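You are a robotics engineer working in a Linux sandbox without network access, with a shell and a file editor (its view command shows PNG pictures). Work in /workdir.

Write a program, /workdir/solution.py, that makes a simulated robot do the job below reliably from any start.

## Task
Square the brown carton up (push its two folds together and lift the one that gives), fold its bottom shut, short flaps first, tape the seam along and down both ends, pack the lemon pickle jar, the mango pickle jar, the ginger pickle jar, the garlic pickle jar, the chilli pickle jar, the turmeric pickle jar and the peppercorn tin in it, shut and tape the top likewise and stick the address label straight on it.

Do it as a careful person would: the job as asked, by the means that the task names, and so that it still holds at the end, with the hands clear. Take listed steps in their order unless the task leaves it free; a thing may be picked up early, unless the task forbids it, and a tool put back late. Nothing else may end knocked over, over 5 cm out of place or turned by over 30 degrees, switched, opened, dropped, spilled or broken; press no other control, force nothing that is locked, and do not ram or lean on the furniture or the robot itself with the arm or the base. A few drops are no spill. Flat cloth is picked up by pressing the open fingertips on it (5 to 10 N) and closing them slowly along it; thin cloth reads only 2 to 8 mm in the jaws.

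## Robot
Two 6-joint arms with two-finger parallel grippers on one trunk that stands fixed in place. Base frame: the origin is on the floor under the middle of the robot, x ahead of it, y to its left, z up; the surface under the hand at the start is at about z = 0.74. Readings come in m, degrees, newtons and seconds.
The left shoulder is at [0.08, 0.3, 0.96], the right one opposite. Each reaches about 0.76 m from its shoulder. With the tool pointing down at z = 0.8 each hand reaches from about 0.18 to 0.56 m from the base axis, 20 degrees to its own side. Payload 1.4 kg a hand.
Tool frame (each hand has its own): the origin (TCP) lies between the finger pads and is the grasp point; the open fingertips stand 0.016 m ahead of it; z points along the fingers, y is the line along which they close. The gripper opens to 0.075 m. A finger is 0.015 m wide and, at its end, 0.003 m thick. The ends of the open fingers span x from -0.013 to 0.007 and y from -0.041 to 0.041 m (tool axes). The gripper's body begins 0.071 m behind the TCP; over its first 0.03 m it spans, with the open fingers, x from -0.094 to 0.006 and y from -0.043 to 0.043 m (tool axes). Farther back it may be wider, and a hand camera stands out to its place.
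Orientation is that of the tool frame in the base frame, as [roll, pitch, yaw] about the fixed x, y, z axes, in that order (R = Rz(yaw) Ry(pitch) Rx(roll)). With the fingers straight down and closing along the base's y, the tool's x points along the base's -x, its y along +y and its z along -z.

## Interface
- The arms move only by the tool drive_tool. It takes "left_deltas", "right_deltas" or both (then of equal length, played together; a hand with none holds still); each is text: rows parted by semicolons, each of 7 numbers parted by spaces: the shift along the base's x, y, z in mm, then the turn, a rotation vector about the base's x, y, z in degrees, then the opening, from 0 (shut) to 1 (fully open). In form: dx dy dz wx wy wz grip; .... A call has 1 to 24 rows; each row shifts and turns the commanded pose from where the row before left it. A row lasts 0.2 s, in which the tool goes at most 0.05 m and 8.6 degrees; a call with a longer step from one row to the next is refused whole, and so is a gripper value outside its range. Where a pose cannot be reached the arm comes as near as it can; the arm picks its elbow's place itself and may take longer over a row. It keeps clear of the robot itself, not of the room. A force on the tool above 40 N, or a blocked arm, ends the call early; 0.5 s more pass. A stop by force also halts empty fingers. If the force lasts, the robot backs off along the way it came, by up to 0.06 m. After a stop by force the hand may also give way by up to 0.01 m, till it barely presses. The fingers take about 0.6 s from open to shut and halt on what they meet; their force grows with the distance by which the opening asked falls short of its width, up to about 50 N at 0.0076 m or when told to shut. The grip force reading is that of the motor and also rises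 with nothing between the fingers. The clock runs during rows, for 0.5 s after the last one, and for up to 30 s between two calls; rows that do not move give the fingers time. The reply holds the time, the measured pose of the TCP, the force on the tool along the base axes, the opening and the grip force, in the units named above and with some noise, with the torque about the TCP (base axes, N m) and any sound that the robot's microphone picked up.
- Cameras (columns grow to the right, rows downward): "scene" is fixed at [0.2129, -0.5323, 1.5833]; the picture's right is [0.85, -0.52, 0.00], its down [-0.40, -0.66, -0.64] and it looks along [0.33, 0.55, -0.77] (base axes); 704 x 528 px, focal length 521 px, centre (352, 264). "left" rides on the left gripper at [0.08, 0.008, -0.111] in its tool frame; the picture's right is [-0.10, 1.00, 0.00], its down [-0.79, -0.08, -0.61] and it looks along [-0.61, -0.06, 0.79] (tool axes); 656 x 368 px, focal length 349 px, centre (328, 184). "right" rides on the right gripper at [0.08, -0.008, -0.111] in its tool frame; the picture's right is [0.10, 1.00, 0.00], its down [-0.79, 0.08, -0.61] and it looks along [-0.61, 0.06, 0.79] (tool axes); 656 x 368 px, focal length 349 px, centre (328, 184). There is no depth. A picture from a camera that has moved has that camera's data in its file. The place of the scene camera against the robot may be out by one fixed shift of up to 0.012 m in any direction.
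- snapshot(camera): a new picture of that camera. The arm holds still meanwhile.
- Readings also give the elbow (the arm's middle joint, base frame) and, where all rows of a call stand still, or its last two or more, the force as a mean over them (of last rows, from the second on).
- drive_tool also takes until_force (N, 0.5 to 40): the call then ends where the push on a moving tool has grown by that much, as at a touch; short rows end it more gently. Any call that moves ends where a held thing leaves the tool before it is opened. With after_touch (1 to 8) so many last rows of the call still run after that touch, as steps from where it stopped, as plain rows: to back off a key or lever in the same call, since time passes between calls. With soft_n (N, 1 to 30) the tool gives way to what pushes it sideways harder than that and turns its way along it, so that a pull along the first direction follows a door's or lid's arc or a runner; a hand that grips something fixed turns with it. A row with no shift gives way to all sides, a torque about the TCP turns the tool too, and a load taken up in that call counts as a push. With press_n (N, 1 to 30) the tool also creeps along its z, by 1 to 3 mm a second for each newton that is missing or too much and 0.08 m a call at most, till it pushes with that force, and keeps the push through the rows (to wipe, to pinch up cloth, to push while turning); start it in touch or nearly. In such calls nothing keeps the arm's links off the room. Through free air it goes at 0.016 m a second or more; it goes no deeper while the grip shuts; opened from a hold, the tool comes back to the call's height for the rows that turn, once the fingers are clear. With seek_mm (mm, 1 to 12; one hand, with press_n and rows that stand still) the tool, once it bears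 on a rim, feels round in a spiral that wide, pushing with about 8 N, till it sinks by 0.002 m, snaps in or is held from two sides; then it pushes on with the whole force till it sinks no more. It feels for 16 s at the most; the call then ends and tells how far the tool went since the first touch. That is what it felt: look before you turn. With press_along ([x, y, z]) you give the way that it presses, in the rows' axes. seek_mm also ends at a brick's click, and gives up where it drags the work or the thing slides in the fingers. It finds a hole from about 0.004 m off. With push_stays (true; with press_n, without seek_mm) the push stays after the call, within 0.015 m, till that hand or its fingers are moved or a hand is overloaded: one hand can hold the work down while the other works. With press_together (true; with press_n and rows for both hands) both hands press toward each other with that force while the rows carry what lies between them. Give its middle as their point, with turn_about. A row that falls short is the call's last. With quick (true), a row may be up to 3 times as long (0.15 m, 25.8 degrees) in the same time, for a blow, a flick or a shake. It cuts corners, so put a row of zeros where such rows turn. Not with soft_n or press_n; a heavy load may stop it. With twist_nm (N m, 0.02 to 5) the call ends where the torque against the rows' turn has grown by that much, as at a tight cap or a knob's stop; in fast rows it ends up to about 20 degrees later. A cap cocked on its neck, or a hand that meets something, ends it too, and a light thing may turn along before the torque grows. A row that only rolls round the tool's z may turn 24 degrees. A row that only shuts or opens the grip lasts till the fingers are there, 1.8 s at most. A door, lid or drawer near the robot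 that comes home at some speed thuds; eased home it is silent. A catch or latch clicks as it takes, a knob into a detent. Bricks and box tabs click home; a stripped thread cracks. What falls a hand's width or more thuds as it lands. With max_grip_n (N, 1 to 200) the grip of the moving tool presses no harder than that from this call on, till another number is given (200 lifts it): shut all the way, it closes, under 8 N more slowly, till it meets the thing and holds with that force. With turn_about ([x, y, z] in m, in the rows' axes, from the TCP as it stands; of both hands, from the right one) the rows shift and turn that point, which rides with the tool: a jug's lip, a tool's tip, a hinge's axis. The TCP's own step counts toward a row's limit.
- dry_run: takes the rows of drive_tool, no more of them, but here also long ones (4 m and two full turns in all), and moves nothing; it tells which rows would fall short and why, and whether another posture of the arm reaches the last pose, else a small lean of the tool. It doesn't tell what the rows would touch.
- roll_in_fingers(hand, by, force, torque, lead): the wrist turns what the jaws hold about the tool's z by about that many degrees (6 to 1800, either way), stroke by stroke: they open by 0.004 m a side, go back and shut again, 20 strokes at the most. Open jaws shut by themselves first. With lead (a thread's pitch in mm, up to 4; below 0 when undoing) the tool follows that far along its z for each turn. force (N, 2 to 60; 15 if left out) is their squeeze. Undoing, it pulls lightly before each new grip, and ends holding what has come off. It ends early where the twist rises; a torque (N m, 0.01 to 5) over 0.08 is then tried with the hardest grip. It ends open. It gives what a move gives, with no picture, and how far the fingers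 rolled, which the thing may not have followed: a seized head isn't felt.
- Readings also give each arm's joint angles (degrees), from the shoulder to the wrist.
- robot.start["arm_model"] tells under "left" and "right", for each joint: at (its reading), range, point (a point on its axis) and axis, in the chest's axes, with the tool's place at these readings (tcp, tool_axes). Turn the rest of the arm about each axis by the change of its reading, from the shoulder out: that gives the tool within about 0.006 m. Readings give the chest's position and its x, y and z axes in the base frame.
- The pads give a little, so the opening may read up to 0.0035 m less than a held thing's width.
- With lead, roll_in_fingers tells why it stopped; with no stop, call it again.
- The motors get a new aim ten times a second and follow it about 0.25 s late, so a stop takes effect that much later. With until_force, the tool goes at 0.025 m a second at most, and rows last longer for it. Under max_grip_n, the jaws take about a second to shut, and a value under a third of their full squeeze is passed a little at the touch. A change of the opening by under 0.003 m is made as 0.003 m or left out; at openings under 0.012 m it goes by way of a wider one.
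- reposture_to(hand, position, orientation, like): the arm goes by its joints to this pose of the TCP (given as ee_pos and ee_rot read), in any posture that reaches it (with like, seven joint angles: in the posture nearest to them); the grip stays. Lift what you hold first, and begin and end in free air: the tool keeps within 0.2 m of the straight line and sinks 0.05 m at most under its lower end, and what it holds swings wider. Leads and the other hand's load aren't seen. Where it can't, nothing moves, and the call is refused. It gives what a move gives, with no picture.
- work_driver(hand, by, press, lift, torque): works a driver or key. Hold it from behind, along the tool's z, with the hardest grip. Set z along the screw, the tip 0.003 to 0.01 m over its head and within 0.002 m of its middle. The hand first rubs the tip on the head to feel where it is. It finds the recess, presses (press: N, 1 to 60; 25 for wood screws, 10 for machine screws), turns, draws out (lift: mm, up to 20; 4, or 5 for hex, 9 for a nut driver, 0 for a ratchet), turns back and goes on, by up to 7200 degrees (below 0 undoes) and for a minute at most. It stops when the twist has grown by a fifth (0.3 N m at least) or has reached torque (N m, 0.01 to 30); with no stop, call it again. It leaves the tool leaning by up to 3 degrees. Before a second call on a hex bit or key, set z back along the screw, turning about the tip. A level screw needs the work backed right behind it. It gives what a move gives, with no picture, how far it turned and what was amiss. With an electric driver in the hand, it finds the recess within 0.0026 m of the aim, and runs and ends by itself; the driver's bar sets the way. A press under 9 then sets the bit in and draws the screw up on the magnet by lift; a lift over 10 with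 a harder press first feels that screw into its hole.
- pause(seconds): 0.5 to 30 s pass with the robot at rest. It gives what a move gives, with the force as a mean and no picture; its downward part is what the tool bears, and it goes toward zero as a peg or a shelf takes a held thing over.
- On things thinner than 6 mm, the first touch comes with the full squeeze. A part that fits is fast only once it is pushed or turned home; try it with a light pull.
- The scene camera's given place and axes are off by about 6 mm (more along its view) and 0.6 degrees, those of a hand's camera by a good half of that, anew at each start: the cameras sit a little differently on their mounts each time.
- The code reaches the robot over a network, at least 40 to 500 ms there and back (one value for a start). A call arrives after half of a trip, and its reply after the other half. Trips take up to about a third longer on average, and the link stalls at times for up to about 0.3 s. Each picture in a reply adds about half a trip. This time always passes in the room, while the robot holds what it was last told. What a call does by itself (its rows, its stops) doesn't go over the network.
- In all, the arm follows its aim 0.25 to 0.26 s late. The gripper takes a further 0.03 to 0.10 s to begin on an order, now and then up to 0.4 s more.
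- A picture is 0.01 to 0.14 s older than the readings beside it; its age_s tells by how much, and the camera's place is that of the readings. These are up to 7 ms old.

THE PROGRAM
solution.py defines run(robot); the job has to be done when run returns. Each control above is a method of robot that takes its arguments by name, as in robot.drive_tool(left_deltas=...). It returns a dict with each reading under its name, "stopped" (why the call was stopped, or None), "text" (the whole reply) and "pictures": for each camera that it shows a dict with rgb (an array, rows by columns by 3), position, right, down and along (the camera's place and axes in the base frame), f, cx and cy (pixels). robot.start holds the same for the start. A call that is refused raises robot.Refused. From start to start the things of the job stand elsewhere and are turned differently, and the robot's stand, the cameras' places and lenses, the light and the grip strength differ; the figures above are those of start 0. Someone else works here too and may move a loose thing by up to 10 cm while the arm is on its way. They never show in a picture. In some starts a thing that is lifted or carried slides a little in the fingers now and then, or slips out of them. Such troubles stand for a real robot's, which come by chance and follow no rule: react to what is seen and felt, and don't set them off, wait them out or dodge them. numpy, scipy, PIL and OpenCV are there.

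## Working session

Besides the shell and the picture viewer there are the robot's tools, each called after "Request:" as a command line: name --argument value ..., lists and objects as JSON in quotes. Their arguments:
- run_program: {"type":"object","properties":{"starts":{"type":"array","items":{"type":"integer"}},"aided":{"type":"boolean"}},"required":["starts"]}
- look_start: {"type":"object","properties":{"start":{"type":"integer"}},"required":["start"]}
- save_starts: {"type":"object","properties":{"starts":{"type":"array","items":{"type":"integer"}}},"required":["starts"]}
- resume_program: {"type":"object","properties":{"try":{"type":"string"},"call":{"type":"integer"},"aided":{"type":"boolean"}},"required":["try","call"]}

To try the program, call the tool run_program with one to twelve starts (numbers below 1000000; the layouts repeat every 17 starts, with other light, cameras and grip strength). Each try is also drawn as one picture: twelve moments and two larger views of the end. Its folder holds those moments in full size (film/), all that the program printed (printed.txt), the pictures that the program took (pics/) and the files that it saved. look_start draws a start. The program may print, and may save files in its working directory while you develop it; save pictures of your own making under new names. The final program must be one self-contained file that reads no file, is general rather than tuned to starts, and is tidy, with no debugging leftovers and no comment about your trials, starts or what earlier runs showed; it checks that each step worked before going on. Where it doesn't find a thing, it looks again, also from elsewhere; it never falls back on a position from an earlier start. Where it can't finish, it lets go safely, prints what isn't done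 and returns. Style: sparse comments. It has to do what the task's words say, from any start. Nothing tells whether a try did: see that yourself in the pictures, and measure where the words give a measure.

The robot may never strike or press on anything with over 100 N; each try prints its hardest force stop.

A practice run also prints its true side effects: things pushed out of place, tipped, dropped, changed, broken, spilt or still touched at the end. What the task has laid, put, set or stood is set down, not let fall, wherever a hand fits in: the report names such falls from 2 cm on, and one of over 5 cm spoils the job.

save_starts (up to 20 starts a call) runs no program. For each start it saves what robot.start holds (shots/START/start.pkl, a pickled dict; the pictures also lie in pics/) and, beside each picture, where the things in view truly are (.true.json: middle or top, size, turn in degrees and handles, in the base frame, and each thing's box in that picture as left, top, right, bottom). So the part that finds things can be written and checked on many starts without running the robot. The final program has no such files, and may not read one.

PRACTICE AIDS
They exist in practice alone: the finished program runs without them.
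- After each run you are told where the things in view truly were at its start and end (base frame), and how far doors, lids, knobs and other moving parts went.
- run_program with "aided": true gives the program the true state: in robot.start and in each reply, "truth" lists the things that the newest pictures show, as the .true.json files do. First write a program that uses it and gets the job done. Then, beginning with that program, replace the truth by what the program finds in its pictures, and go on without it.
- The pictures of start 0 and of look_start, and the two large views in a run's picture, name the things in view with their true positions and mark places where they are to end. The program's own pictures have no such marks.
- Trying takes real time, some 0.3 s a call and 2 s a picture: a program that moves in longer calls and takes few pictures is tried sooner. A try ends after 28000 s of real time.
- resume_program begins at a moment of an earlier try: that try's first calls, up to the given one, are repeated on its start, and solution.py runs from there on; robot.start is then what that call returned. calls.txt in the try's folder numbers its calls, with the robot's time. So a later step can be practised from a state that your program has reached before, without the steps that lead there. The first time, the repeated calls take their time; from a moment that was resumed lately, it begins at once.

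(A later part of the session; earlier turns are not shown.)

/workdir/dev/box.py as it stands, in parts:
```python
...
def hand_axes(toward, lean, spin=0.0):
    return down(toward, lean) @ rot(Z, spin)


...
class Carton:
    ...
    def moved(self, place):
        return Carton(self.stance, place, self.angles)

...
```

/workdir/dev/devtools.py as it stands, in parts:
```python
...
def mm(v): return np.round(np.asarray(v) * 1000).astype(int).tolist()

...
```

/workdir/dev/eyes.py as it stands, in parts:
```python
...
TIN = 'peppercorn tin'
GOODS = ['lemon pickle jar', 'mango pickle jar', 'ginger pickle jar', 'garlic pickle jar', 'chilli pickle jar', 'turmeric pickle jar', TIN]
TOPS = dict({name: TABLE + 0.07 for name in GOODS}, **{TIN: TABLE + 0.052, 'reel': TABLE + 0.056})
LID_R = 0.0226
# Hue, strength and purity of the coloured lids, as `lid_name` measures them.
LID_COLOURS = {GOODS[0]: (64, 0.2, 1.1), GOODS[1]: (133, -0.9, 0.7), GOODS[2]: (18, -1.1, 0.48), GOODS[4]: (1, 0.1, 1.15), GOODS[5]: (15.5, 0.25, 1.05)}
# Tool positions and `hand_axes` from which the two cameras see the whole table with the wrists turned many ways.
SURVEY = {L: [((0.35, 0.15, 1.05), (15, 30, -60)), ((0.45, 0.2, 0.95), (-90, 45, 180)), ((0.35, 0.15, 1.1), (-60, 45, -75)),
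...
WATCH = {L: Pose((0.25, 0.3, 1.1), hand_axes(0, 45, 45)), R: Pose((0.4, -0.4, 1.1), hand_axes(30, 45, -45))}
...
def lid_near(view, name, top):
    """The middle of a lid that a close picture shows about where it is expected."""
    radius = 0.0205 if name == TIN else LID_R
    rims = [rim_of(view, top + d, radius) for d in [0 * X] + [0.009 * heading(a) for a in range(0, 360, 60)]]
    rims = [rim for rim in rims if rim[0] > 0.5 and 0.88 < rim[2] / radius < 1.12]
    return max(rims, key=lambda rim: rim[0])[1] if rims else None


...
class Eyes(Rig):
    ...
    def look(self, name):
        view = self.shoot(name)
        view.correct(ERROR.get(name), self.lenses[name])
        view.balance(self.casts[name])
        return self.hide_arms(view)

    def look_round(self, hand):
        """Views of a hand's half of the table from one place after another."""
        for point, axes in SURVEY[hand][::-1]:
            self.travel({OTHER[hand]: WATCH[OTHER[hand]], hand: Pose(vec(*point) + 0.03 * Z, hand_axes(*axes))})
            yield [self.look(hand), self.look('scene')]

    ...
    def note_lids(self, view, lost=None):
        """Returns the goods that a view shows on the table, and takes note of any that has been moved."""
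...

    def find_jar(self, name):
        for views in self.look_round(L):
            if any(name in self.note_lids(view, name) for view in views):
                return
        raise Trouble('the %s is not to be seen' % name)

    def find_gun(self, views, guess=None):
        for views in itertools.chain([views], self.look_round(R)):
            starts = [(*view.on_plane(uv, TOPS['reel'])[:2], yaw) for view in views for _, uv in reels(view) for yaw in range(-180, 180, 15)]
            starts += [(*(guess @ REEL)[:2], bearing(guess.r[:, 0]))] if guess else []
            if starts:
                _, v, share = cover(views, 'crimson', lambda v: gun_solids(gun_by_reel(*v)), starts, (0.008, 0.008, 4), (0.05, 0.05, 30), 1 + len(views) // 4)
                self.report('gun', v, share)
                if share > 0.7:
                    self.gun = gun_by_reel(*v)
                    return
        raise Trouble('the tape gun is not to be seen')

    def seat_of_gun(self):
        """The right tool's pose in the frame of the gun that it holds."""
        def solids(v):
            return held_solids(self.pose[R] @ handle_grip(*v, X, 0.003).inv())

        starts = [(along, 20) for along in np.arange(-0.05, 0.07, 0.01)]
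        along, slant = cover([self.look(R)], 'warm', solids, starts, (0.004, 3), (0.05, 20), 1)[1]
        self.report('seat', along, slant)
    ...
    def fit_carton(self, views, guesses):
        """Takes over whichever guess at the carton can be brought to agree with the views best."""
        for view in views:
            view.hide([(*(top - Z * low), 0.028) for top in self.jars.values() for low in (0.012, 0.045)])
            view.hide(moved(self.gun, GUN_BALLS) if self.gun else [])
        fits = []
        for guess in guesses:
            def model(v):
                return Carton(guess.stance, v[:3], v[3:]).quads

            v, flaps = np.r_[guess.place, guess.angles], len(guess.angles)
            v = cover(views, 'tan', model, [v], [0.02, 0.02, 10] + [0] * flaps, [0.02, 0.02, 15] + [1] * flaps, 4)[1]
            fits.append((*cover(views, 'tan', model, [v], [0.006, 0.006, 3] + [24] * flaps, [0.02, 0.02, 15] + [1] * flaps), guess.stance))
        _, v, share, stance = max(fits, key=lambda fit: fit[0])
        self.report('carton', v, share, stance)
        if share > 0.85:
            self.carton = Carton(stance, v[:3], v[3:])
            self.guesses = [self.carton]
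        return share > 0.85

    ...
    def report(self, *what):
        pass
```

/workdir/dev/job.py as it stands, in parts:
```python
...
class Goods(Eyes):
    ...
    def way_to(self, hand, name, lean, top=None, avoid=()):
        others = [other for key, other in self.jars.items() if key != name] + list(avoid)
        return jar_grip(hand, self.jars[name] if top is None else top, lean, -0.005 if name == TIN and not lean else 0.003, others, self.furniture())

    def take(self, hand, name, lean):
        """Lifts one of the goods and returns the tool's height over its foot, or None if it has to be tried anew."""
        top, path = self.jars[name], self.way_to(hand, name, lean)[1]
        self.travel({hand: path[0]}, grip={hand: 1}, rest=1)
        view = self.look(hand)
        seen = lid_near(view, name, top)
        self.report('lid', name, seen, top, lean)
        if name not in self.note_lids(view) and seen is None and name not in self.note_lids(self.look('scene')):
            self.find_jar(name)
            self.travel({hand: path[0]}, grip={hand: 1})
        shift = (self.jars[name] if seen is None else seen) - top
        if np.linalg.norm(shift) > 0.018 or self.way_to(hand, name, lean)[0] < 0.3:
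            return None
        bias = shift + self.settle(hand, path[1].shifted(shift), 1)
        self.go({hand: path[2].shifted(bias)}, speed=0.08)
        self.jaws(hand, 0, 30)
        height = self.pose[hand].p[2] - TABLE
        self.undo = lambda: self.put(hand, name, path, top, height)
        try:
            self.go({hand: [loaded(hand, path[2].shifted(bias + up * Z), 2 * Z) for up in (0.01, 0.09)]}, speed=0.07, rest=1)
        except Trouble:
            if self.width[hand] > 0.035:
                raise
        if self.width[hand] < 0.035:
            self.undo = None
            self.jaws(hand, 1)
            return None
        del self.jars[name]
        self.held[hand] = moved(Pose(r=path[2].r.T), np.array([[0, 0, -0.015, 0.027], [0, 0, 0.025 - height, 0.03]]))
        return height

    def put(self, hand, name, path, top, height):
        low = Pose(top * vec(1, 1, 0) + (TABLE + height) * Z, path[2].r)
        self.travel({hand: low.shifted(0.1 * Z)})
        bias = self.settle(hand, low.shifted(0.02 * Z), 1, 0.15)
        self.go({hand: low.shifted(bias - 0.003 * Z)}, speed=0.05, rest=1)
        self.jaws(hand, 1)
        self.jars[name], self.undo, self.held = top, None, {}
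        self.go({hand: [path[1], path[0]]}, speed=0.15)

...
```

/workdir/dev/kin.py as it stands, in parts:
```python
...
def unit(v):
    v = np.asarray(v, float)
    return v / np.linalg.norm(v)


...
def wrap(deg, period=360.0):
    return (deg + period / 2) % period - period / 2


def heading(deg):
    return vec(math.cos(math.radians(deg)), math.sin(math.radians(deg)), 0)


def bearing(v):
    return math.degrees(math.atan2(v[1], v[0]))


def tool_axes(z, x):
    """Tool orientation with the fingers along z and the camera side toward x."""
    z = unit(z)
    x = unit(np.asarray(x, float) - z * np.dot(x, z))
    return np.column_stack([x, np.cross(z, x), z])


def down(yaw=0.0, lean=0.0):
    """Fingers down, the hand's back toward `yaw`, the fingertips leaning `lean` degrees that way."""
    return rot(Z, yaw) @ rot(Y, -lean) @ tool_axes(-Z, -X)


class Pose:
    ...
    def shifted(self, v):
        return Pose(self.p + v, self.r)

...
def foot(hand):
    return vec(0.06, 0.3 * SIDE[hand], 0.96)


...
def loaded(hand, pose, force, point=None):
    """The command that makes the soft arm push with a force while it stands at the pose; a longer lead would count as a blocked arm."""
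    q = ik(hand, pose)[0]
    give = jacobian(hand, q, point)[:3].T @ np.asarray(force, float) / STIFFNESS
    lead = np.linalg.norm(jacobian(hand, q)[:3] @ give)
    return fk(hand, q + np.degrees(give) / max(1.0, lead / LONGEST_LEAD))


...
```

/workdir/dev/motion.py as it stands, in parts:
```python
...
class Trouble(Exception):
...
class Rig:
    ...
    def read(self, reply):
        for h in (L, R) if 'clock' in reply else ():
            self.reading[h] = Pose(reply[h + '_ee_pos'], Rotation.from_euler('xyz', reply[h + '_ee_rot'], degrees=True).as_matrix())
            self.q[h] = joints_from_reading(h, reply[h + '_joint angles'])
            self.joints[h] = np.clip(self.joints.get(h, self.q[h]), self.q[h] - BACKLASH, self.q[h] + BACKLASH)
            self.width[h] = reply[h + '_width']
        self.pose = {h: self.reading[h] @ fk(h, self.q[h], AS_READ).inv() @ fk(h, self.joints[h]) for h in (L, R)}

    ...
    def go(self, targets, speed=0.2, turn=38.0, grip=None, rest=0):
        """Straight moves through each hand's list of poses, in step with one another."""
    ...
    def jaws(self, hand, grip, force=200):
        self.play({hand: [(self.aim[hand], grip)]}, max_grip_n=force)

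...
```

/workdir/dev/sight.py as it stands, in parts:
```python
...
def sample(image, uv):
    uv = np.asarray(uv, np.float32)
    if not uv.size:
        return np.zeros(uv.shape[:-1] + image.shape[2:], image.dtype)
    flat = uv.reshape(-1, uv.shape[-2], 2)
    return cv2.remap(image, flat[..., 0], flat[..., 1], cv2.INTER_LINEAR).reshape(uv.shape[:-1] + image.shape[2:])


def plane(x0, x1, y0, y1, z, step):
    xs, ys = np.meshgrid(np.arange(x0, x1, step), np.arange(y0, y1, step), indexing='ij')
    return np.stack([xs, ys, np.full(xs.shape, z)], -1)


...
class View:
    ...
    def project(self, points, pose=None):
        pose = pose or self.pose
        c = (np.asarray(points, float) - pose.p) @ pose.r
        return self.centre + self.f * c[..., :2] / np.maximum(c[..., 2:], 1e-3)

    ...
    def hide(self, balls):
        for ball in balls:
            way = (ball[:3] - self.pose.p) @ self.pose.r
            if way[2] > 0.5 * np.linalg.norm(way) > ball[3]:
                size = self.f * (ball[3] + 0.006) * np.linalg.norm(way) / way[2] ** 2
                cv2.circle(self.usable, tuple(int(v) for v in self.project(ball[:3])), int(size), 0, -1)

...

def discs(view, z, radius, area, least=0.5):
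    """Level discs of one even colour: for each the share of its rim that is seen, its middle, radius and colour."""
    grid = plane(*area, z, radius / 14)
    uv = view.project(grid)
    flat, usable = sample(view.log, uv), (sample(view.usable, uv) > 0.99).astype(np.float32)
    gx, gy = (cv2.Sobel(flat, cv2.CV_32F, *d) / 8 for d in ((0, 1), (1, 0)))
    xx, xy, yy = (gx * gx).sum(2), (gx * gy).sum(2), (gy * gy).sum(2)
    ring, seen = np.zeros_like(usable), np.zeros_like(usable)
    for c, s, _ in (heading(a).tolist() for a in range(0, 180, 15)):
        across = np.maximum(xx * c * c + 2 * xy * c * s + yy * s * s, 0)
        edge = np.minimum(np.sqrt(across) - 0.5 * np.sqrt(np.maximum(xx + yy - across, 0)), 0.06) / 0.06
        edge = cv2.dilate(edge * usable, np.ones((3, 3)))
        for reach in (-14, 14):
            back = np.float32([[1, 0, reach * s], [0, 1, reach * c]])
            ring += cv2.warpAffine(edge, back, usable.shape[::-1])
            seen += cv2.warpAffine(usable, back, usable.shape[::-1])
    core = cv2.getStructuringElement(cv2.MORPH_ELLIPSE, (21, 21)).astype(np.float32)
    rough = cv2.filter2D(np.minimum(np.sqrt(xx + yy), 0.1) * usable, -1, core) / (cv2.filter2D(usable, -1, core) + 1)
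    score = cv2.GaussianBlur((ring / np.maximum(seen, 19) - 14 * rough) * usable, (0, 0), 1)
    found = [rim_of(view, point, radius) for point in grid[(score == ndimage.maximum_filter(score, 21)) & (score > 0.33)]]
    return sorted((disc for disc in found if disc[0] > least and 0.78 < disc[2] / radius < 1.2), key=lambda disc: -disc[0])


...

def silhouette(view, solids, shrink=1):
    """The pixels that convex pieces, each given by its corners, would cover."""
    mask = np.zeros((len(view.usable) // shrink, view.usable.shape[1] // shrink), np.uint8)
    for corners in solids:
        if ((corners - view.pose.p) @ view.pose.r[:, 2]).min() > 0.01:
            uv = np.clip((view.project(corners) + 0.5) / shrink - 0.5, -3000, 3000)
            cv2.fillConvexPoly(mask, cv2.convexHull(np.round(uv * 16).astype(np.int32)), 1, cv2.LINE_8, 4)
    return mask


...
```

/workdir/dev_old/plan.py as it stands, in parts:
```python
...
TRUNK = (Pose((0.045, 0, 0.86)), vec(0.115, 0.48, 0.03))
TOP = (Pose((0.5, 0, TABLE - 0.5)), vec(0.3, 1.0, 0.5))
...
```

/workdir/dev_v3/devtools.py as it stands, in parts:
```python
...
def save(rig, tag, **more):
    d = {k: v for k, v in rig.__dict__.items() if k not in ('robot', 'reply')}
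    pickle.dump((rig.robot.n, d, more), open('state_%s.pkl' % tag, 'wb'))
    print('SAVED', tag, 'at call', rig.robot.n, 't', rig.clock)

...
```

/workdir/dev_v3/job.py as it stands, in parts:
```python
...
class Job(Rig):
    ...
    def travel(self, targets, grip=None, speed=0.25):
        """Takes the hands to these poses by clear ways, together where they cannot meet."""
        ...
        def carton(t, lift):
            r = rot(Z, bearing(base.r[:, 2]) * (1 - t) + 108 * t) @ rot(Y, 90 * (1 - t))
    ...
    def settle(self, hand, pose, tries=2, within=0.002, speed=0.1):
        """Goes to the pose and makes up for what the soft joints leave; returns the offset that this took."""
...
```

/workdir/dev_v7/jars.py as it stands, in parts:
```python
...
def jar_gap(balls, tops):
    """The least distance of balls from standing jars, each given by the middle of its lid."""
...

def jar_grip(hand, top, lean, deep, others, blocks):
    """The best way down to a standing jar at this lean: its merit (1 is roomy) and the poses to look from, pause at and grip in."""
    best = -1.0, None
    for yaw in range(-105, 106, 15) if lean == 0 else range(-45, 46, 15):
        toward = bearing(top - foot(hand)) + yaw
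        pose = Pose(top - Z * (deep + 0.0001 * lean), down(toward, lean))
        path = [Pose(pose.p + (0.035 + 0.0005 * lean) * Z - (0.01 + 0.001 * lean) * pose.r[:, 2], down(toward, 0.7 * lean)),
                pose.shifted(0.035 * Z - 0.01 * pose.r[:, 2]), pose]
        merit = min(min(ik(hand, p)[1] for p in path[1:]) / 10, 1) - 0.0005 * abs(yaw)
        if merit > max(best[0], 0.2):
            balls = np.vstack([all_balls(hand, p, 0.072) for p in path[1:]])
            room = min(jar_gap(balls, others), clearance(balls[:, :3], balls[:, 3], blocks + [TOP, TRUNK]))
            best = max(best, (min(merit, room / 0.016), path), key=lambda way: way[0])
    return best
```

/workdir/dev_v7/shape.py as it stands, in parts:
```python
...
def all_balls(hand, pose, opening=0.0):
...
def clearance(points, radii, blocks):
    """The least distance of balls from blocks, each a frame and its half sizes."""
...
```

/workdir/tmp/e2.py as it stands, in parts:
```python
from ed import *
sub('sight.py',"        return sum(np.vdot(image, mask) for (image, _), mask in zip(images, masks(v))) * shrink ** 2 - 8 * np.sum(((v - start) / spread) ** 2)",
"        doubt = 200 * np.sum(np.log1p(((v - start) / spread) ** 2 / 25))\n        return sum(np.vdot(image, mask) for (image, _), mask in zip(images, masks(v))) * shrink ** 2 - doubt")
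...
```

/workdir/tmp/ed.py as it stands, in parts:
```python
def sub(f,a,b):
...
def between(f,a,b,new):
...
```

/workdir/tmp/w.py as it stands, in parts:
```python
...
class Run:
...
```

View /workdir/tmp/m.png

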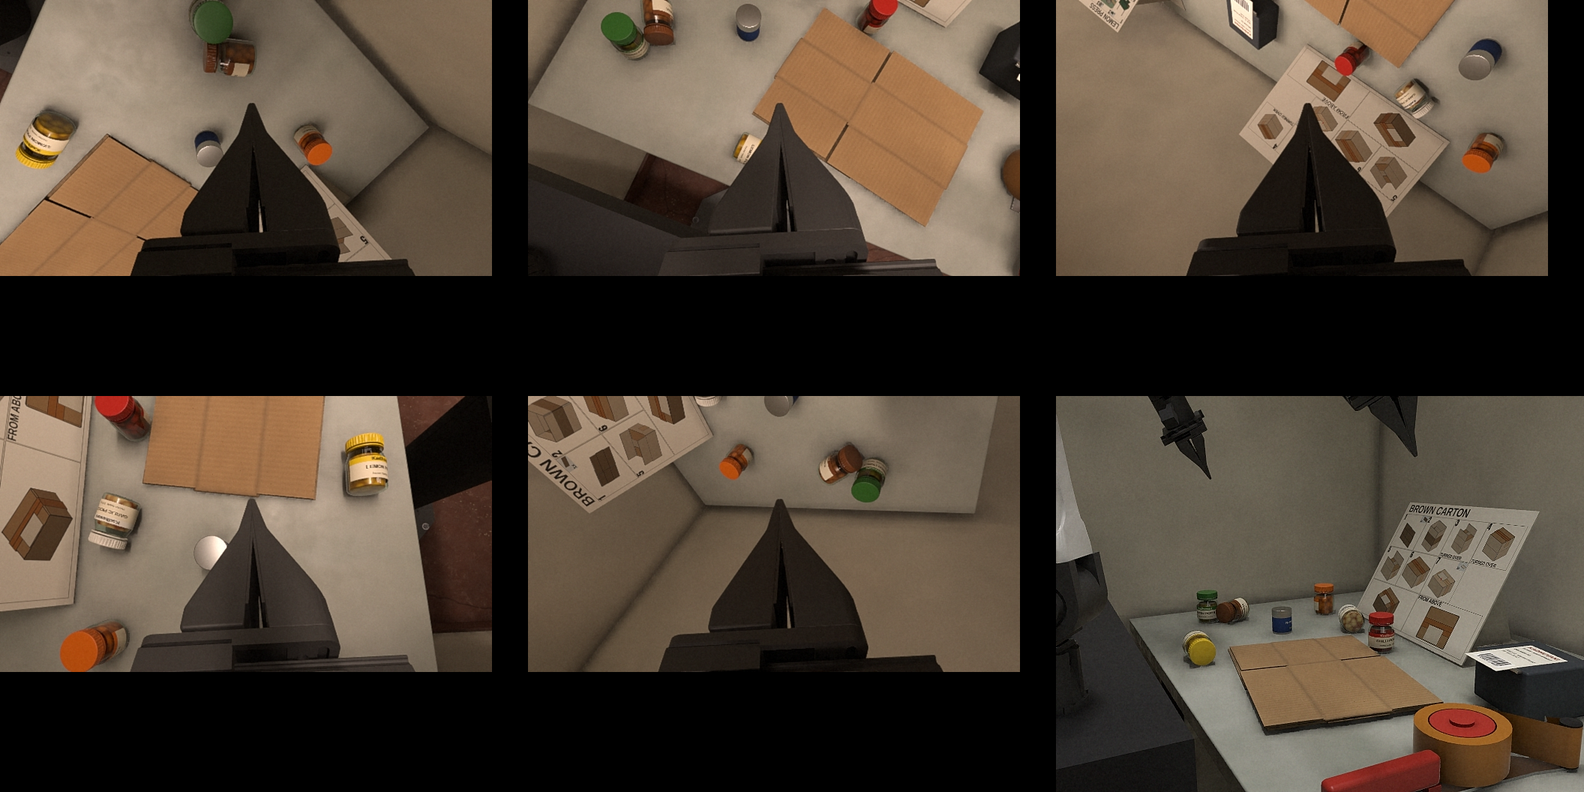

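```bash
cd /workdir/tmp; cat > ly1.py <<'E'
from w import *
def contrast(view):
    gx, gy = (cv2.Sobel(view.log, cv2.CV_32F, *d) / 8 for d in ((1, 0), (0, 1)))
    return np.dstack([(gx * gx).sum(2), (gx * gy).sum(2), (gy * gy).sum(2), view.usable])

def lying_merit(view, image, middles, yaw, size, cap=0.05, base=0.35):
    half, radius, lid, neck = size
    axis, eye = heading(yaw), view.pose.p - middles.mean(0)
    side = unit(np.cross(axis, eye))
    around = np.array([rot(axis, a) @ side for a in range(0, 360, 15)])
    points, ways = [], []
    for along, r, face in ((half, lid, 1), (neck, lid, 0), (-half, radius - 0.001, -1)):
        seen = around[(around @ eye > r) | (face * (axis @ eye) > half)]
        points += list(along * axis + r * seen); ways += list(np.cross(axis, seen))
    for along in np.arange(0.006 - half, half - 0.003, 0.005):
        if not neck - 0.012 < along < neck:
            points += [along * axis + s * (lid if along > neck else radius) * side for s in (-1, 1)]; ways += [axis] * 2
    uv = view.project(middles[:, None] + points)
    way = view.project(middles.mean(0) + points + 0.001 * np.array(ways)) - view.project(middles.mean(0) + points)
    c, s = (way / (np.linalg.norm(way, axis=1, keepdims=True) + 1e-9)).T
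    xx, xy, yy, usable = np.moveaxis(sample(image, uv), -1, 0)
    across = np.maximum(xx * s * s - 2 * xy * c * s + yy * c * c, 0)
    edge = np.minimum(np.sqrt(across) - 0.5 * np.sqrt(np.maximum(xx + yy - across, 0)), cap) / cap
    return ((edge - base) * (usable > 0.99)).sum(1), (usable > 0.99).sum(1)

JAR = (0.035, 0.025, 0.0226, 0.021)
def lying(views, area, size=JAR, **k):
    images = [contrast(v) for v in views]
    grid = plane(*area, TABLE + size[1], 0.004); busy, count = 0, 0.5
    for view, image in zip(views, images):
        xx, _, yy, usable = np.moveaxis(sample(image, view.project(grid)), -1, 0); usable = (usable > .99).astype(np.float32)
        b, u = (cv2.GaussianBlur(a, (0, 0), 3) for a in (np.minimum(np.sqrt(xx + yy), 0.05) * usable, usable))
        busy, count = busy + b, count + u
    busy = busy / count
    peaks = busy * (busy == ndimage.maximum_filter(busy, 9))
    out = []
    for i in np.argsort(-peaks.ravel())[:8]:
        m = grid.reshape(-1, 3)[i] + plane(-0.018, 0.019, -0.018, 0.019, 0, 0.002).reshape(-1, 3); best = []
        for yaw in range(-180, 180, 10):
            sc = [lying_merit(v, im, m, yaw, size, **k) for v, im in zip(views, images)]; t = sum(s[0] for s in sc); n = sum(s[1] for s in sc); j = t.argmax()
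            best.append((t[j], t[j] / (n[j] + 1), yaw, m[j], n[j]))
        b = max(best, key=lambda b: b[0]); alt = max((a for a in best if abs(wrap(a[2] - b[2])) > 35), key=lambda b: b[0])
        out.append((b, alt, peaks.ravel()[i]))
    return out, busy
def prep(s):
    r = Run('097_start%d' % s); txt = open('/workdir/runs/097_start%d/notes.txt' % s).read()
    a = int(re.search(r'laid .* (\d+)', txt).group(1)); close = {m[0]: int(m[1]) for m in re.findall(r'close (.*) (\d+)', txt)}
    ns = [n for n in sorted(r.snaps) if a < n < min(close.values())]; ns = [n for n in ns if r.snaps[n][1] == 'left'] + [ns[-1]]
    T = {}
    for n in ns + list(close.values()): T.update(r.view(n).truth)
    return r, ns, close, T
def masked(r, ns, T, name):
    views = [r.view(n) for n in ns]
    for v in views:
        for o in GOODS:
            if o != name and o in T:
                c = vec(*T[o]['centre']); d = heading(T[o]['yaw'] + 90) if T[o]['tilt'] > 45 else Z
                v.hide([(*(c + d * z), 0.024) for z in (-0.015, 0.018)])
        v.usable[cv2.dilate(silhouette(v, r.d['carton'].quads), np.ones((7, 7))) > 0] = 0
    return views
if __name__ == '__main__':
  for s in (6, 9, 11, 14, 15):
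    r, ns, close, T = prep(s)
    for name in close:
        t = T[name]
        if t['tilt'] < 45: continue
        t0 = time.time(); out, busy = lying(masked(r, ns, T, name), (0.2, 0.72, -0.12, r.d['edge'] - 0.01))
        order = sorted(range(len(out)), key=lambda k: -out[k][0][0]); b, alt, pk = out[order[0]]
        print(s, name[:6], 'rank', order[0], 'merit %.0f (%.2f, n %d) alt %.0f@%d next %.0f' % (b[0], b[1], b[4], alt[0], wrap(alt[2] - b[2]), out[order[1]][0][0]), 'yaw', b[2], 'err', mm((b[3] - t['centre'])[:2]), round(wrap(b[2] - t['yaw'] - 90, 180)), '%.1fs' % (time.time() - t0))
E
OMP_NUM_THREADS=1 python ly1.py
```

```text
6 lemon  rank 0 merit 108 (0.53, n 203) alt 89@-180 next 36 yaw -30 err [-3, 3] 2 3.7s
6 garlic rank 0 merit 88 (0.54, n 162) alt 74@-180 next 36 yaw -150 err [-3, 3] -1 3.4s
6 chilli rank 0 merit 101 (0.50, n 200) alt 95@170 next 36 yaw -120 err [-2, 3] 4 3.5s
9 ginger rank 0 merit 139 (0.46, n 300) alt 94@-180 next 20 yaw 170 err [-1, 1] 3 3.5s
9 turmer rank 0 merit 126 (0.52, n 241) alt 125@-180 next 123 yaw -150 err [-7, -2] 0 3.6s
11 ginger rank 0 merit 109 (0.50, n 218) alt 90@-180 next 21 yaw -150 err [2, -1] 0 3.6s
11 lemon  rank 5 merit 90 (0.44, n 204) alt 76@-180 next 87 yaw -90 err [-3, -12] 3 3.6s
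11 garlic rank 0 merit 109 (0.51, n 212) alt 81@-180 next 21 yaw 70 err [1, -1] 1 3.6s
14 chilli rank 0 merit 116 (0.56, n 208) alt 82@130 next 12 yaw 110 err [-1, 2] -6 3.6s
14 mango  rank 0 merit 86 (0.44, n 195) alt 83@90 next 12 yaw 160 err [2, 0] 0 3.8s
15 lemon  rank 0 merit 156 (0.56, n 277) alt 126@-180 next 34 yaw -180 err [0, 4] 0 5.8s
15 mango  rank 0 merit 133 (0.56, n 238) alt 119@-180 next 34 yaw -130 err [0, 1] 5 6.0s
```

```bash
cd /workdir/tmp; cat > ly2.py <<'E'
from ly1 import *
LID={(6,'lemon'):-32,(6,'garli'):-149,(6,'chill'):-124,(9,'ginge'):167,(9,'turme'):30,(11,'ginge'):-150,(11,'lemon'):-93,(11,'garli'):69,(14,'chill'):116,(14,'mango'):160,(15,'lemon'):180,(15,'mango'):-135}
def merit(view, image, middles, yaw, rings, cap=0.05, base=0.35, q=1):
    axis, eye = heading(yaw), view.pose.p - middles.mean(0)
    side = unit(np.cross(axis, eye))
    around = np.array([rot(axis, a) @ side for a in range(0, 360, 15)])
    points, ways, w = [], [], []
    for along, r, wall, face, weight in rings:
        seen = around[wall * (around @ eye > r) | (face * (axis @ eye) > abs(along))]
        points += list(along * axis + r * seen); ways += list(np.cross(axis, seen)); w += [weight] * len(seen)
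    for along, r in [(a, 0.025) for a in np.arange(-0.028, 0.009, 0.006)] + [(a, 0.0226) for a in (0.024, 0.028, 0.032)]:
        points += [along * axis + s * r * side for s in (-1, 1)]; ways += [axis] * 2; w += [1, 1]
    uv = view.project(middles[:, None] + points)
    way = view.project(middles.mean(0) + points + 0.001 * np.array(ways)) - view.project(middles.mean(0) + points)
    c, s = (way / (np.linalg.norm(way, axis=1, keepdims=True) + 1e-9)).T
    xx, xy, yy, usable = np.moveaxis(sample(image, uv), -1, 0)
    across = np.maximum(xx * s * s - 2 * xy * c * s + yy * c * c, 0)
    edge = np.minimum(np.sqrt(across) - 0.5 * np.sqrt(np.maximum(xx + yy - across, 0)), cap) / cap
    return ((edge - base) * (usable > 0.99) * w).sum(1)
T_,F_=True,False
base=[(0.035,0.0226,T_,1,1),(0.021,0.0226,T_,0,1),(-0.035,0.024,T_,-1,1)]
quiet=[(0.028,0.0226,T_,0,-1),(0.035,0.013,F_,1,-1)]
V={'base':(base,0.05,0.35),'cap.1':(base,0.1,0.3),'quiet':(base+quiet,0.05,0.35),'quiet.1':(base+quiet,0.1,0.3),'quiet.15':(base+quiet,0.15,0.25),'q2':(base+[(a,b,c,d,-2) for a,b,c,d,e in quiet],0.1,0.3)}
for s in (6, 9, 11, 14, 15):
    r, ns, close, T = prep(s)
    for name in close:
        t = T[name]
        if t['tilt'] < 45: continue
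        line='%d %s'%(s,name[:5])
        for nn in (ns,[close[name]]):
          views=masked(r,nn,T,name); ims=[contrast(v) for v in views]; m=vec(*t['centre'])+plane(-0.016,0.017,-0.016,0.017,0,0.002).reshape(-1,3); y=LID[s,name[:5]]
          for k,(rings,cap,b) in V.items():
            f=lambda yaws:max(sum(merit(v,im,m,yw,rings,cap,b) for v,im in zip(views,ims)).max() for yw in yaws)
            a,c=f([y-4,y,y+4]),f(list(y+np.arange(40,330,10)))
            line+=' %s %3.0f/%3.0f'%(k[:1],a,c)
          line+=' |'
        print(line)
E
OMP_NUM_THREADS=1 python ly2.py
```

```text
6 lemon b 112/ 93 c 107/ 81 q 113/ 80 q 106/ 66 q 101/ 55 q 109/ 65 | b  32/ 31 c  30/ 27 q  30/ 30 q  28/ 26 q  26/ 24 q  26/ 35 |
6 garli b  87/ 76 c  73/ 62 q  96/ 62 q  85/ 48 q  76/ 40 q  98/ 52 | b  31/ 23 c  26/ 18 q  37/ 25 q  33/ 18 q  27/ 17 q  39/ 33 |
6 chill b 106/ 91 c 101/ 83 q 102/ 77 q  93/ 67 q  83/ 59 q  99/ 68 | b  35/ 27 c  32/ 22 q  33/ 26 q  30/ 23 q  29/ 20 q  39/ 24 |
9 ginge b 152/105 c 143/ 99 q 140/101 q 134/ 95 q 123/ 84 q 126/107 | b  31/ 23 c  24/ 16 q  36/ 20 q  30/ 15 q  25/ 14 q  35/ 23 |
9 turme b 143/140 c 142/138 q 125/ 93 q 123/101 q 117/104 q 107/ 93 | b  35/ 30 c  32/ 25 q  34/ 23 q  31/ 22 q  30/ 21 q  30/ 27 |
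11 ginge b  99/ 83 c  86/ 73 q  83/ 68 q  84/ 59 q  75/ 49 q  84/ 58 | b  22/ 15 c  20/ 11 q  26/ 14 q  25/ 10 q  23/  8 q  29/ 16 |
11 lemon b 114/110 c 110/105 q 109/ 94 q 106/ 93 q 103/ 91 q 103/ 84 | b  31/ 29 c  30/ 27 q  37/ 29 q  34/ 20 q  34/ 18 q  38/ 26 |
11 garli b 108/ 83 c 101/ 73 q 114/ 65 q 103/ 66 q  93/ 64 q 107/ 70 | b  25/ 20 c  22/ 15 q  29/ 23 q  24/ 16 q  23/ 15 q  27/ 27 |
14 chill b 118/ 86 c 115/ 70 q 101/ 76 q  99/ 59 q  92/ 54 q  86/ 83 | b  39/ 25 c  29/ 20 q  35/ 30 q  30/ 22 q  27/ 17 q  35/ 24 |
14 mango b  98/ 71 c  85/ 64 q 104/ 66 q  90/ 52 q  80/ 45 q 100/105 | b  34/ 24 c  25/ 18 q  38/ 23 q  31/ 18 q  25/ 15 q  37/ 19 |
15 lemon b 153/124 c 141/111 q 151/ 93 q 134/ 92 q 120/ 86 q 128/ 99 | b  36/ 28 c  30/ 20 q  42/ 24 q  38/ 17 q  32/ 14 q  45/ 18 |
15 mango b 135/126 c 127/109 q 130/110 q 130/ 95 q 122/ 85 q 135/ 80 | b  37/ 27 c  30/ 22 q  44/ 25 q  38/ 21 q  33/ 19 q  45/ 21 |
```

```bash
cd /workdir/tmp; cat ed.py; python - <<'E'
from w import *
r=Run('097_start11'); v=r.view(102); print(v.truth['peppercorn tin'])
c=vec(*v.truth['peppercorn tin']['centre']); im=Image.fromarray(v.rgb); uv=v.project(c)
im=im.resize((656*4,368*4),Image.BICUBIC); d=ImageDraw.Draw(im); e=unit((v.pose.p-c)*vec(1,1,0))
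for z in range(-26,27,4):
    p=(v.project(c+0.0205*e+z/1000*Z)+0.5)*4; d.text((p[0],p[1]-5),'- %d'%z,fill=(255,255,0))
im.crop((uv[0]*4-300,uv[1]*4-300,uv[0]*4+300,uv[1]*4+300)).save('m.png')
E
```

```text
def sub(f,a,b):
    f='/workdir/dev/'+f; s=open(f).read(); assert s.count(a)==1,(f,a,s.count(a)); open(f,'w').write(s.replace(a,b))
def between(f,a,b,new):
    f='/workdir/dev/'+f; s=open(f).read(); assert s.count(a)==1,(f,a,s.count(a)); i=s.index(a); j=s.index(b,i); open(f,'w').write(s[:i]+new+s[j:])
{'name': 'peppercorn tin', 'centre': [0.512, 0.202, 0.766], 'size': [0.043, 0.043, 0.052], 'yaw': 58.0, 'tilt': 0, 'foot_top_z': [0.74, 0.792]}
```

View /workdir/tmp/m.png

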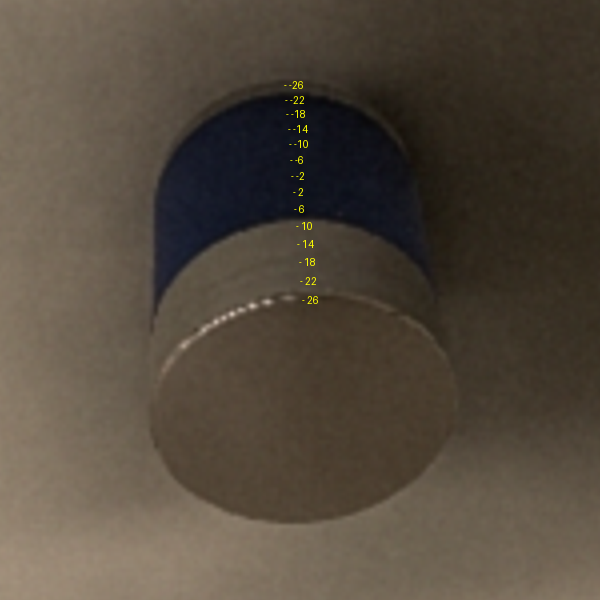

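```bash
cd /workdir; cp -r dev dev_v8; cd tmp; cat > e1.py <<'E'
from ed import *
between('sight.py','def discs(','    ring, seen =','''def contrast(image):
    """The products of a picture's gradients, summed over its colours."""
    gx, gy = (cv2.Sobel(image, cv2.CV_32F, *d) / 8 for d in ((1, 0), (0, 1)))
    return (gx * gx).sum(2), (gx * gy).sum(2), (gy * gy).sum(2)


def edge_across(xx, xy, yy, c, s, full):
    across = np.maximum(xx * c * c + 2 * xy * c * s + yy * s * s, 0)
    return np.minimum(np.sqrt(across) - 0.5 * np.sqrt(np.maximum(xx + yy - across, 0)), full) / full


def discs(view, z, radius, area, least=0.5):
    """Level discs of one even colour: for each the share of its rim that is seen, its middle, radius and colour."""
    grid = plane(*area, z, radius / 14)
    uv = view.project(grid)
    (xx, xy, yy), usable = contrast(sample(view.log, uv)), (sample(view.usable, uv) > 0.99).astype(np.float32)
''')
sub('sight.py','''        across = np.maximum(xx * c * c + 2 * xy * c * s + yy * s * s, 0)
        edge = np.minimum(np.sqrt(across) - 0.5 * np.sqrt(np.maximum(xx + yy - across, 0)), 0.06) / 0.06
        edge = cv2.dilate(edge * usable, np.ones((3, 3)))
        for reach in (-14, 14):
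            back = np.float32([[1, 0, reach * s], [0, 1, reach * c]])
''','''        edge = cv2.dilate(edge_across(xx, xy, yy, c, s, 0.06) * usable, np.ones((3, 3)))
        for reach in (-14, 14):
            back = np.float32([[1, 0, reach * c], [0, 1, reach * s]])
''')
sub('sight.py','def silhouette(','''def lying_merits(view, image, middles, yaw, size):
    """How well the rims and sides of a lying jar, and its smooth lid, show at each of some neighbouring places."""
    half, radius, lid, neck = size
    axis, middle = heading(yaw), middles.mean(0)
    eye = view.pose.p - middle
    side = unit(np.cross(axis, eye))
    around = np.array([math.cos(a) * side + math.sin(a) * np.cross(axis, side) for a in np.radians(range(0, 360, 15))])
    marks = [(along * axis + way * (lid if along > neck else radius), axis, 1) for way in (side, -side)
             for along in np.arange(0.006 - half, half, 0.005) if not neck - 0.012 < along < neck]
    for along, r, wall, face, weight in ((half, lid, 1, 1, 1), (neck, lid, 1, 0, 1), (0.001 - half, radius - 0.001, 1, -1, 1),
                                         ((half + neck) / 2, lid, 1, 0, -1), (half, 0.013, 0, 1, -1)):
        seen = around[(wall * around @ eye > r) | (face * axis @ eye > half)]
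        marks += [(along * axis + r * out, way, weight) for out, way in zip(seen, np.cross(axis, seen))]
    points, ways, weights = (np.array(part) for part in zip(*marks))
    run = view.project(middle + points + 0.001 * ways) - view.project(middle + points)
    c, s = (run / (np.linalg.norm(run, axis=1, keepdims=True) + 1e-9)).T
    *products, usable = np.moveaxis(sample(image, view.project(middles[:, None] + points)), -1, 0)
    return ((edge_across(*products, -s, c, 0.08) - 0.3) * (usable > 0.99)) @ weights


def lying(views, size, area):
    """The merit and the frame (z toward the lid, x down) of what looks most like a jar on its side."""
    images = [np.dstack([*contrast(view.log), view.usable]) for view in views]
    grid, busy, count = plane(*area, TABLE + size[1], 0.004), 0, 0.5
    for view, image in zip(views, images):
        xx, _, yy, usable = np.moveaxis(sample(image, view.project(grid)), -1, 0)
        busy = busy + cv2.GaussianBlur(np.minimum(np.sqrt(xx + yy), 0.05) * usable, (0, 0), 3)
        count = count + cv2.GaussianBlur(usable, (0, 0), 3)
    peaks = busy / count * (busy / count == ndimage.maximum_filter(busy / count, 13))
    fits = []
    for peak, yaw in itertools.product(grid.reshape(-1, 3)[np.argsort(-peaks.ravel())[:6]], range(0, 360, 10)):
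        middles = peak + plane(-0.024, 0.025, -0.024, 0.025, 0, 0.002).reshape(-1, 3)
        merits = sum(lying_merits(view, image, middles, yaw, size) for view, image in zip(views, images))
        fits.append((merits.max(), Pose(middles[merits.argmax()], tool_axes(heading(yaw), -Z))))
    return max(fits, key=lambda fit: fit[0])


def silhouette(''')
sub('eyes.py','LID_R = 0.0226\n','''LID_R = 0.0226
# Half the height, the radius, the lid's radius and the height of the lid's lower edge over the middle.
SIZES = dict({name: (0.035, 0.025, LID_R, 0.021) for name in GOODS}, **{TIN: (0.026, 0.021, 0.0205, 0.009)})
''')
sub('eyes.py',"    radius = 0.0205 if name == TIN else LID_R\n","    radius = SIZES[name][2]\n")
between('eyes.py','    def find_jar(','    def find_gun(','''    def find_jar(self, name):
        """Looks round till two views agree on where one of the goods stands; if it has toppled, returns its frame."""
        views, tops = [], {}
        for pair in self.look_round(L):
            views[-1:] = pair
            for view in pair:
                top = self.note_lids(view, name).get(name)
                if top is not None:
                    tops[tuple(view.pose.p)] = top
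                    if sum(np.linalg.norm(top - other) < 0.012 for other in tops.values()) > 1:
                        return None
        for view in views:
            self.hide_goods(view, name)
            view.usable[cv2.dilate(silhouette(view, self.carton.quads), np.ones((7, 7))) > 0] = 0
        merit, frame = lying(views, SIZES[name], (0.2, 0.72, -0.12, self.edge))
        self.report('lying', name, merit, frame)
        if merit > 45:
            return frame
        if not tops:
            raise Trouble('the %s is not to be seen' % name)

    def hide_goods(self, view, but=None):
        view.hide([(*(top - Z * low), 0.028) for name, top in self.jars.items() for low in (0.012, 0.045) if name != but])

''')
sub('eyes.py',"""            view.hide([(*(top - Z * low), 0.028) for top in self.jars.values() for low in (0.012, 0.045)])
""","""            self.hide_goods(view)
""")
E
python e1.py; cat > ly3.py <<'E'
from ly2 import LID if False else None
E
cat > ly3.py <<'E'
from w import *
import ly1, sight
LID={(6,'lemon'):-32,(6,'garli'):-149,(6,'chill'):-124,(9,'ginge'):167,(9,'turme'):30,(11,'ginge'):-150,(11,'lemon'):-93,(11,'garli'):69,(14,'chill'):116,(14,'mango'):160,(15,'lemon'):180,(15,'mango'):-135}
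for s in (6, 9, 11, 14, 15):
    r, ns, close, T = ly1.prep(s)
    for name in GOODS:
        t = T[name]
        if t['tilt'] < 45 and s not in (6,9): continue
        t0=time.time(); m,f=sight.lying(ly1.masked(r,ns,T,name),SIZES[name],(0.2,0.72,-0.12,r.d['edge']))
        print(s,name[:6],t['tilt'],'merit %.0f'%m,mm((f.p-t['centre'])[:2]),round(wrap(bearing(f.r[:,2])-LID.get((s,name[:5]),0))),'%.1fs'%(time.time()-t0))
E
OMP_NUM_THREADS=1 python ly3.py
```

```text
6 lemon  90 merit 112 [-1, 3] 2 7.9s
6 mango  0 merit 41 [312, -244] -90 7.6s
6 ginger 0 merit 41 [86, -407] -90 7.6s
6 garlic 90 merit 96 [-3, 3] -1 8.3s
6 chilli 90 merit 91 [-2, 3] 4 7.4s
6 turmer 0 merit 47 [11, -3] -180 7.9s
6 pepper 0 merit 64 [3, 5] 20 7.6s
9 lemon  0 merit 46 [-1, 5] 80 8.1s
9 mango  0 merit 43 [6, -2] 10 7.5s
9 ginger 90 merit 139 [-1, -1] -7 7.5s
9 garlic 0 merit 47 [7, 13] 60 8.8s
9 chilli 0 merit 66 [9, -5] -30 7.8s
9 turmer 90 merit 133 [-3, -2] 0 7.8s
9 pepper 0 merit 58 [4, -7] -40 6.8s
11 lemon  90 merit 111 [-1, -2] 3 8.0s
11 ginger 90 merit 94 [2, -1] 0 9.7s
11 garlic 90 merit 115 [-1, -1] 1 7.1s
14 mango  90 merit 101 [2, 0] 0 8.1s
14 chilli 90 merit 104 [1, 2] -6 9.0s
15 lemon  90 merit 145 [-2, 4] 0 9.0s
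15 mango  90 merit 135 [0, 3] 5 8.8s
```

```bash
cd /workdir/tmp; cat > e2.py <<'E'
from ed import *
sub('eyes.py','        if merit > 45:','        if merit > (75 if tops else 45):')
between('jars.py','def jar_grip(','    return best','''def roominess(hand, poses, others, blocks, least=0.2):
    """How well an open hand gets through these poses between the goods: 1 is with room to spare, 0 just not."""
    merit = min(min(ik(hand, pose)[1] for pose in poses) / 10, 1)
    if merit <= least:
        return -1.0
    balls = np.vstack([all_balls(hand, pose, 0.072) for pose in poses])
    return min(merit, min(jar_gap(balls, others), clearance(balls[:, :3], balls[:, 3], blocks + [TOP, TRUNK])) / 0.016)


def side_grips(leans):
    """Grips round the middle of a jar, in its frame, with the fingers leaning from its axis toward its x."""
    return [Pose(-0.005 * heading(roll), hand_axes(roll, lean, spin)) for lean in leans for roll in (0, 14, -14, 26, -26) for spin in (0, 180)]


def jar_grip(hand, top, lean, deep, others, blocks):
    """The best way down to a standing jar at this lean: its merit and the poses to look from, pause at and grip in."""
    best = -1.0, None
    for yaw in range(-105, 106, 15) if lean == 0 else range(-45, 46, 15):
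        toward = bearing(top - foot(hand)) + yaw
        pose = Pose(top - Z * (deep + 0.0001 * lean), down(toward, lean))
        path = [Pose(pose.p + (0.035 + 0.0005 * lean) * Z - (0.01 + 0.001 * lean) * pose.r[:, 2], down(toward, 0.7 * lean)),
                pose.shifted(0.035 * Z - 0.01 * pose.r[:, 2]), pose]
        merit = roominess(hand, path[1:], others, blocks, max(best[0], 0.2)) - 0.0005 * abs(yaw)
        best = max(best, (merit, path), key=lambda way: way[0])
''')
between('job.py','    def take(self','    def put(self','''    def take(self, hand, name, lean):
        """Lifts one of the goods and returns the tool's height over its foot, or None if it has to be tried anew."""
        top, path = self.jars[name], self.way_to(hand, name, lean)[1]
        self.travel({hand: path[0]}, grip={hand: 1}, rest=1)
        view = self.look(hand)
        seen = lid_near(view, name, top)
        self.report('lid', name, seen, top, lean)
        if name not in self.note_lids(view) and seen is None and name not in self.note_lids(self.look('scene')):
            self.locate(name)
        shift = (self.jars[name] if seen is None else seen) - top
        if np.linalg.norm(shift) < 0.018 and self.way_to(hand, name, lean)[0] > 0.3:
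            return self.lift(hand, name, path, shift)

    def lift(self, hand, name, path, shift=0 * X):
        top = self.jars[name]
        if np.linalg.norm(self.aim[hand].p - path[0].p) > 0.02:
            self.travel({OTHER[hand]: WATCH[OTHER[hand]], hand: path[0]}, grip={hand: 1})
        bias = shift + self.settle(hand, path[1].shifted(shift), 1)
        self.go({hand: path[2].shifted(bias)}, speed=0.08)
        self.jaws(hand, 0, 30)
        height = self.pose[hand].p[2] - TABLE
        self.undo = lambda: self.put(hand, name, path, top, height)
        del self.jars[name]
        self.go({hand: [loaded(hand, path[2].shifted(bias + up * Z), 2 * Z) for up in (0.01, 0.09)]}, speed=0.07, rest=1)
        if self.width[hand] < 0.035:
            raise Slip('the %s is not in the jaws' % name)
        self.held[hand] = moved(Pose(r=path[2].r.T), np.array([[0, 0, -0.015, 0.027], [0, 0, 0.025 - height, 0.03]]))
        return height

''')
E
echo; grep -n "find_jar\|ease_of" ../dev/*.py; grep -h "leaves\|left the\|slip" ../runs/09[456]*/notes.txt | head
```

```text
../dev/eyes.py:192:                self.find_jar(name)
../dev/eyes.py:217:    def find_jar(self, name):
../dev/job.py:19:            self.find_jar(name)
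../dev/job.py:101:            self.find_jar(name)
../dev/job.py:233:            path = max((tipping(tube, goal.frame.shifted(vec(0.02, 0.003, 0)), skew) for skew in (48, 40, 56, 32, 64)), key=lambda path: min(ease_of(L, path), 1))
../dev/job.py:474:def ease_of(hand, poses, blocks=()):
!! #319 stopped in row 4 (left hand): the held thing left the tool; the commanded pose is now the measured one [445, 119]
!! #230 stopped in row 3 (left hand): the held thing left the tool; the commanded pose is now the measured one [349, 335]
```

```bash
cd /workdir/runs; grep -l "held thing left" 09*/notes.txt; grep -A1 -B1 "^#319 " 095_start0/moves.txt 094_start0/moves.txt; grep -h "^#230 " 09*/moves.txt | cut -c1-150; grep -A12 "#319" 094_start0/notes.txt | cut -c1-200;  grep "==" 094_start0/notes.txt
```

```text
094_start0/notes.txt
094_start5/notes.txt
094_start0/moves.txt-#318 l tip[526, 315, 879] miss[6, 1, 12] F[0, 1, -3] w46
094_start0/moves.txt:#319 l tip[537, 315, 1026] miss[0, 0, 0] F[1, 0, 0] w0
094_start0/moves.txt-#323 l tip[536, 315, 1026] miss[0, 0, 0] F[0, 0, 0] w30
#230 r tip[576, -184, 1047] miss[6, 6, 37] F[8, -1, -2] w22
#230 r tip[593, -166, 1044] miss[9, 4, 40] F[7, -1, -2] w22
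#230 r tip[593, -162, 1044] miss[6, 4, 38] F[6, 0, -2] w22
#230 l tip[376, -26, 951] miss[0, 1, 1] F[-2, 1, -3] w45
#230 r tip[586, -192, 1043] miss[8, 3, 38] F[5, -2, -3] w22
#230 l tip[329, -19, 945] miss[0, 0, 0] F[-1, 0, 1] w11
!! #319 stopped in row 4 (left hand): the held thing left the tool; the commanded pose is now the measured one [445, 119]
#331 carton upright [373, 43] [140.   2.   4.   1.   1.] share 0.97 ERR [-4, -2] -1.8 true [-1. nan -0.  1.]
#336 lid lemon  lean 35 was [-2, -1] now [-2, -2]
#347 stow lemon pickle jar 0.7519 -0.081 0
#353 carton upright [380, 42] [136.   2.   5.   1.   1.] share 0.97 ERR [-6, -3] -3.5 true [-1. nan -0.  1.]
#356 lid mango  lean 36 was [1, -2] now [1, 0]
#368 lid mango  lean 0 was [-3, -1] now [-1, -2]
#377 stow mango pickle jar 0.749 0.081 0
#383 carton upright [380, 41] [136.   2.   6.   1.   1.] share 0.96 ERR [-5, -4] -3.5 true [-1. nan -0.  1.]
#385 lid ginger lean 0 was [-1, -2] now [-1, -1]
#397 stow ginger pickle jar 0.7495 -0.045 0.051
#403 carton upright [380, 41] [136.   2.   6.   1.   1.] share 0.96 ERR [-5, -3] -3.5 true [-1. nan -0.  1.]
#405 lid garlic lean 0 was [-1, 0] now [-1, -2]
== 0 look the table over: call 0 t 0
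== 1 square the carton up: call 19 t 26
== 2 stand it bottom up: call 88 t 138
== 3 lay the tape gun ready: call 124 t 194
== 4 fold the short bottom flaps: call 138 t 212
== 5 fold the long bottom flaps: call 184 t 265
== 6 tape the bottom: call 208 t 317
== 7 turn the carton over: call 271 t 423
== 8 pack the goods: call 300 t 473
== 9 fold the top: call 480 t 752
== 10 tape the top: call 590 t 868grep: 095_start0/moves.txt: No such file or directory
```

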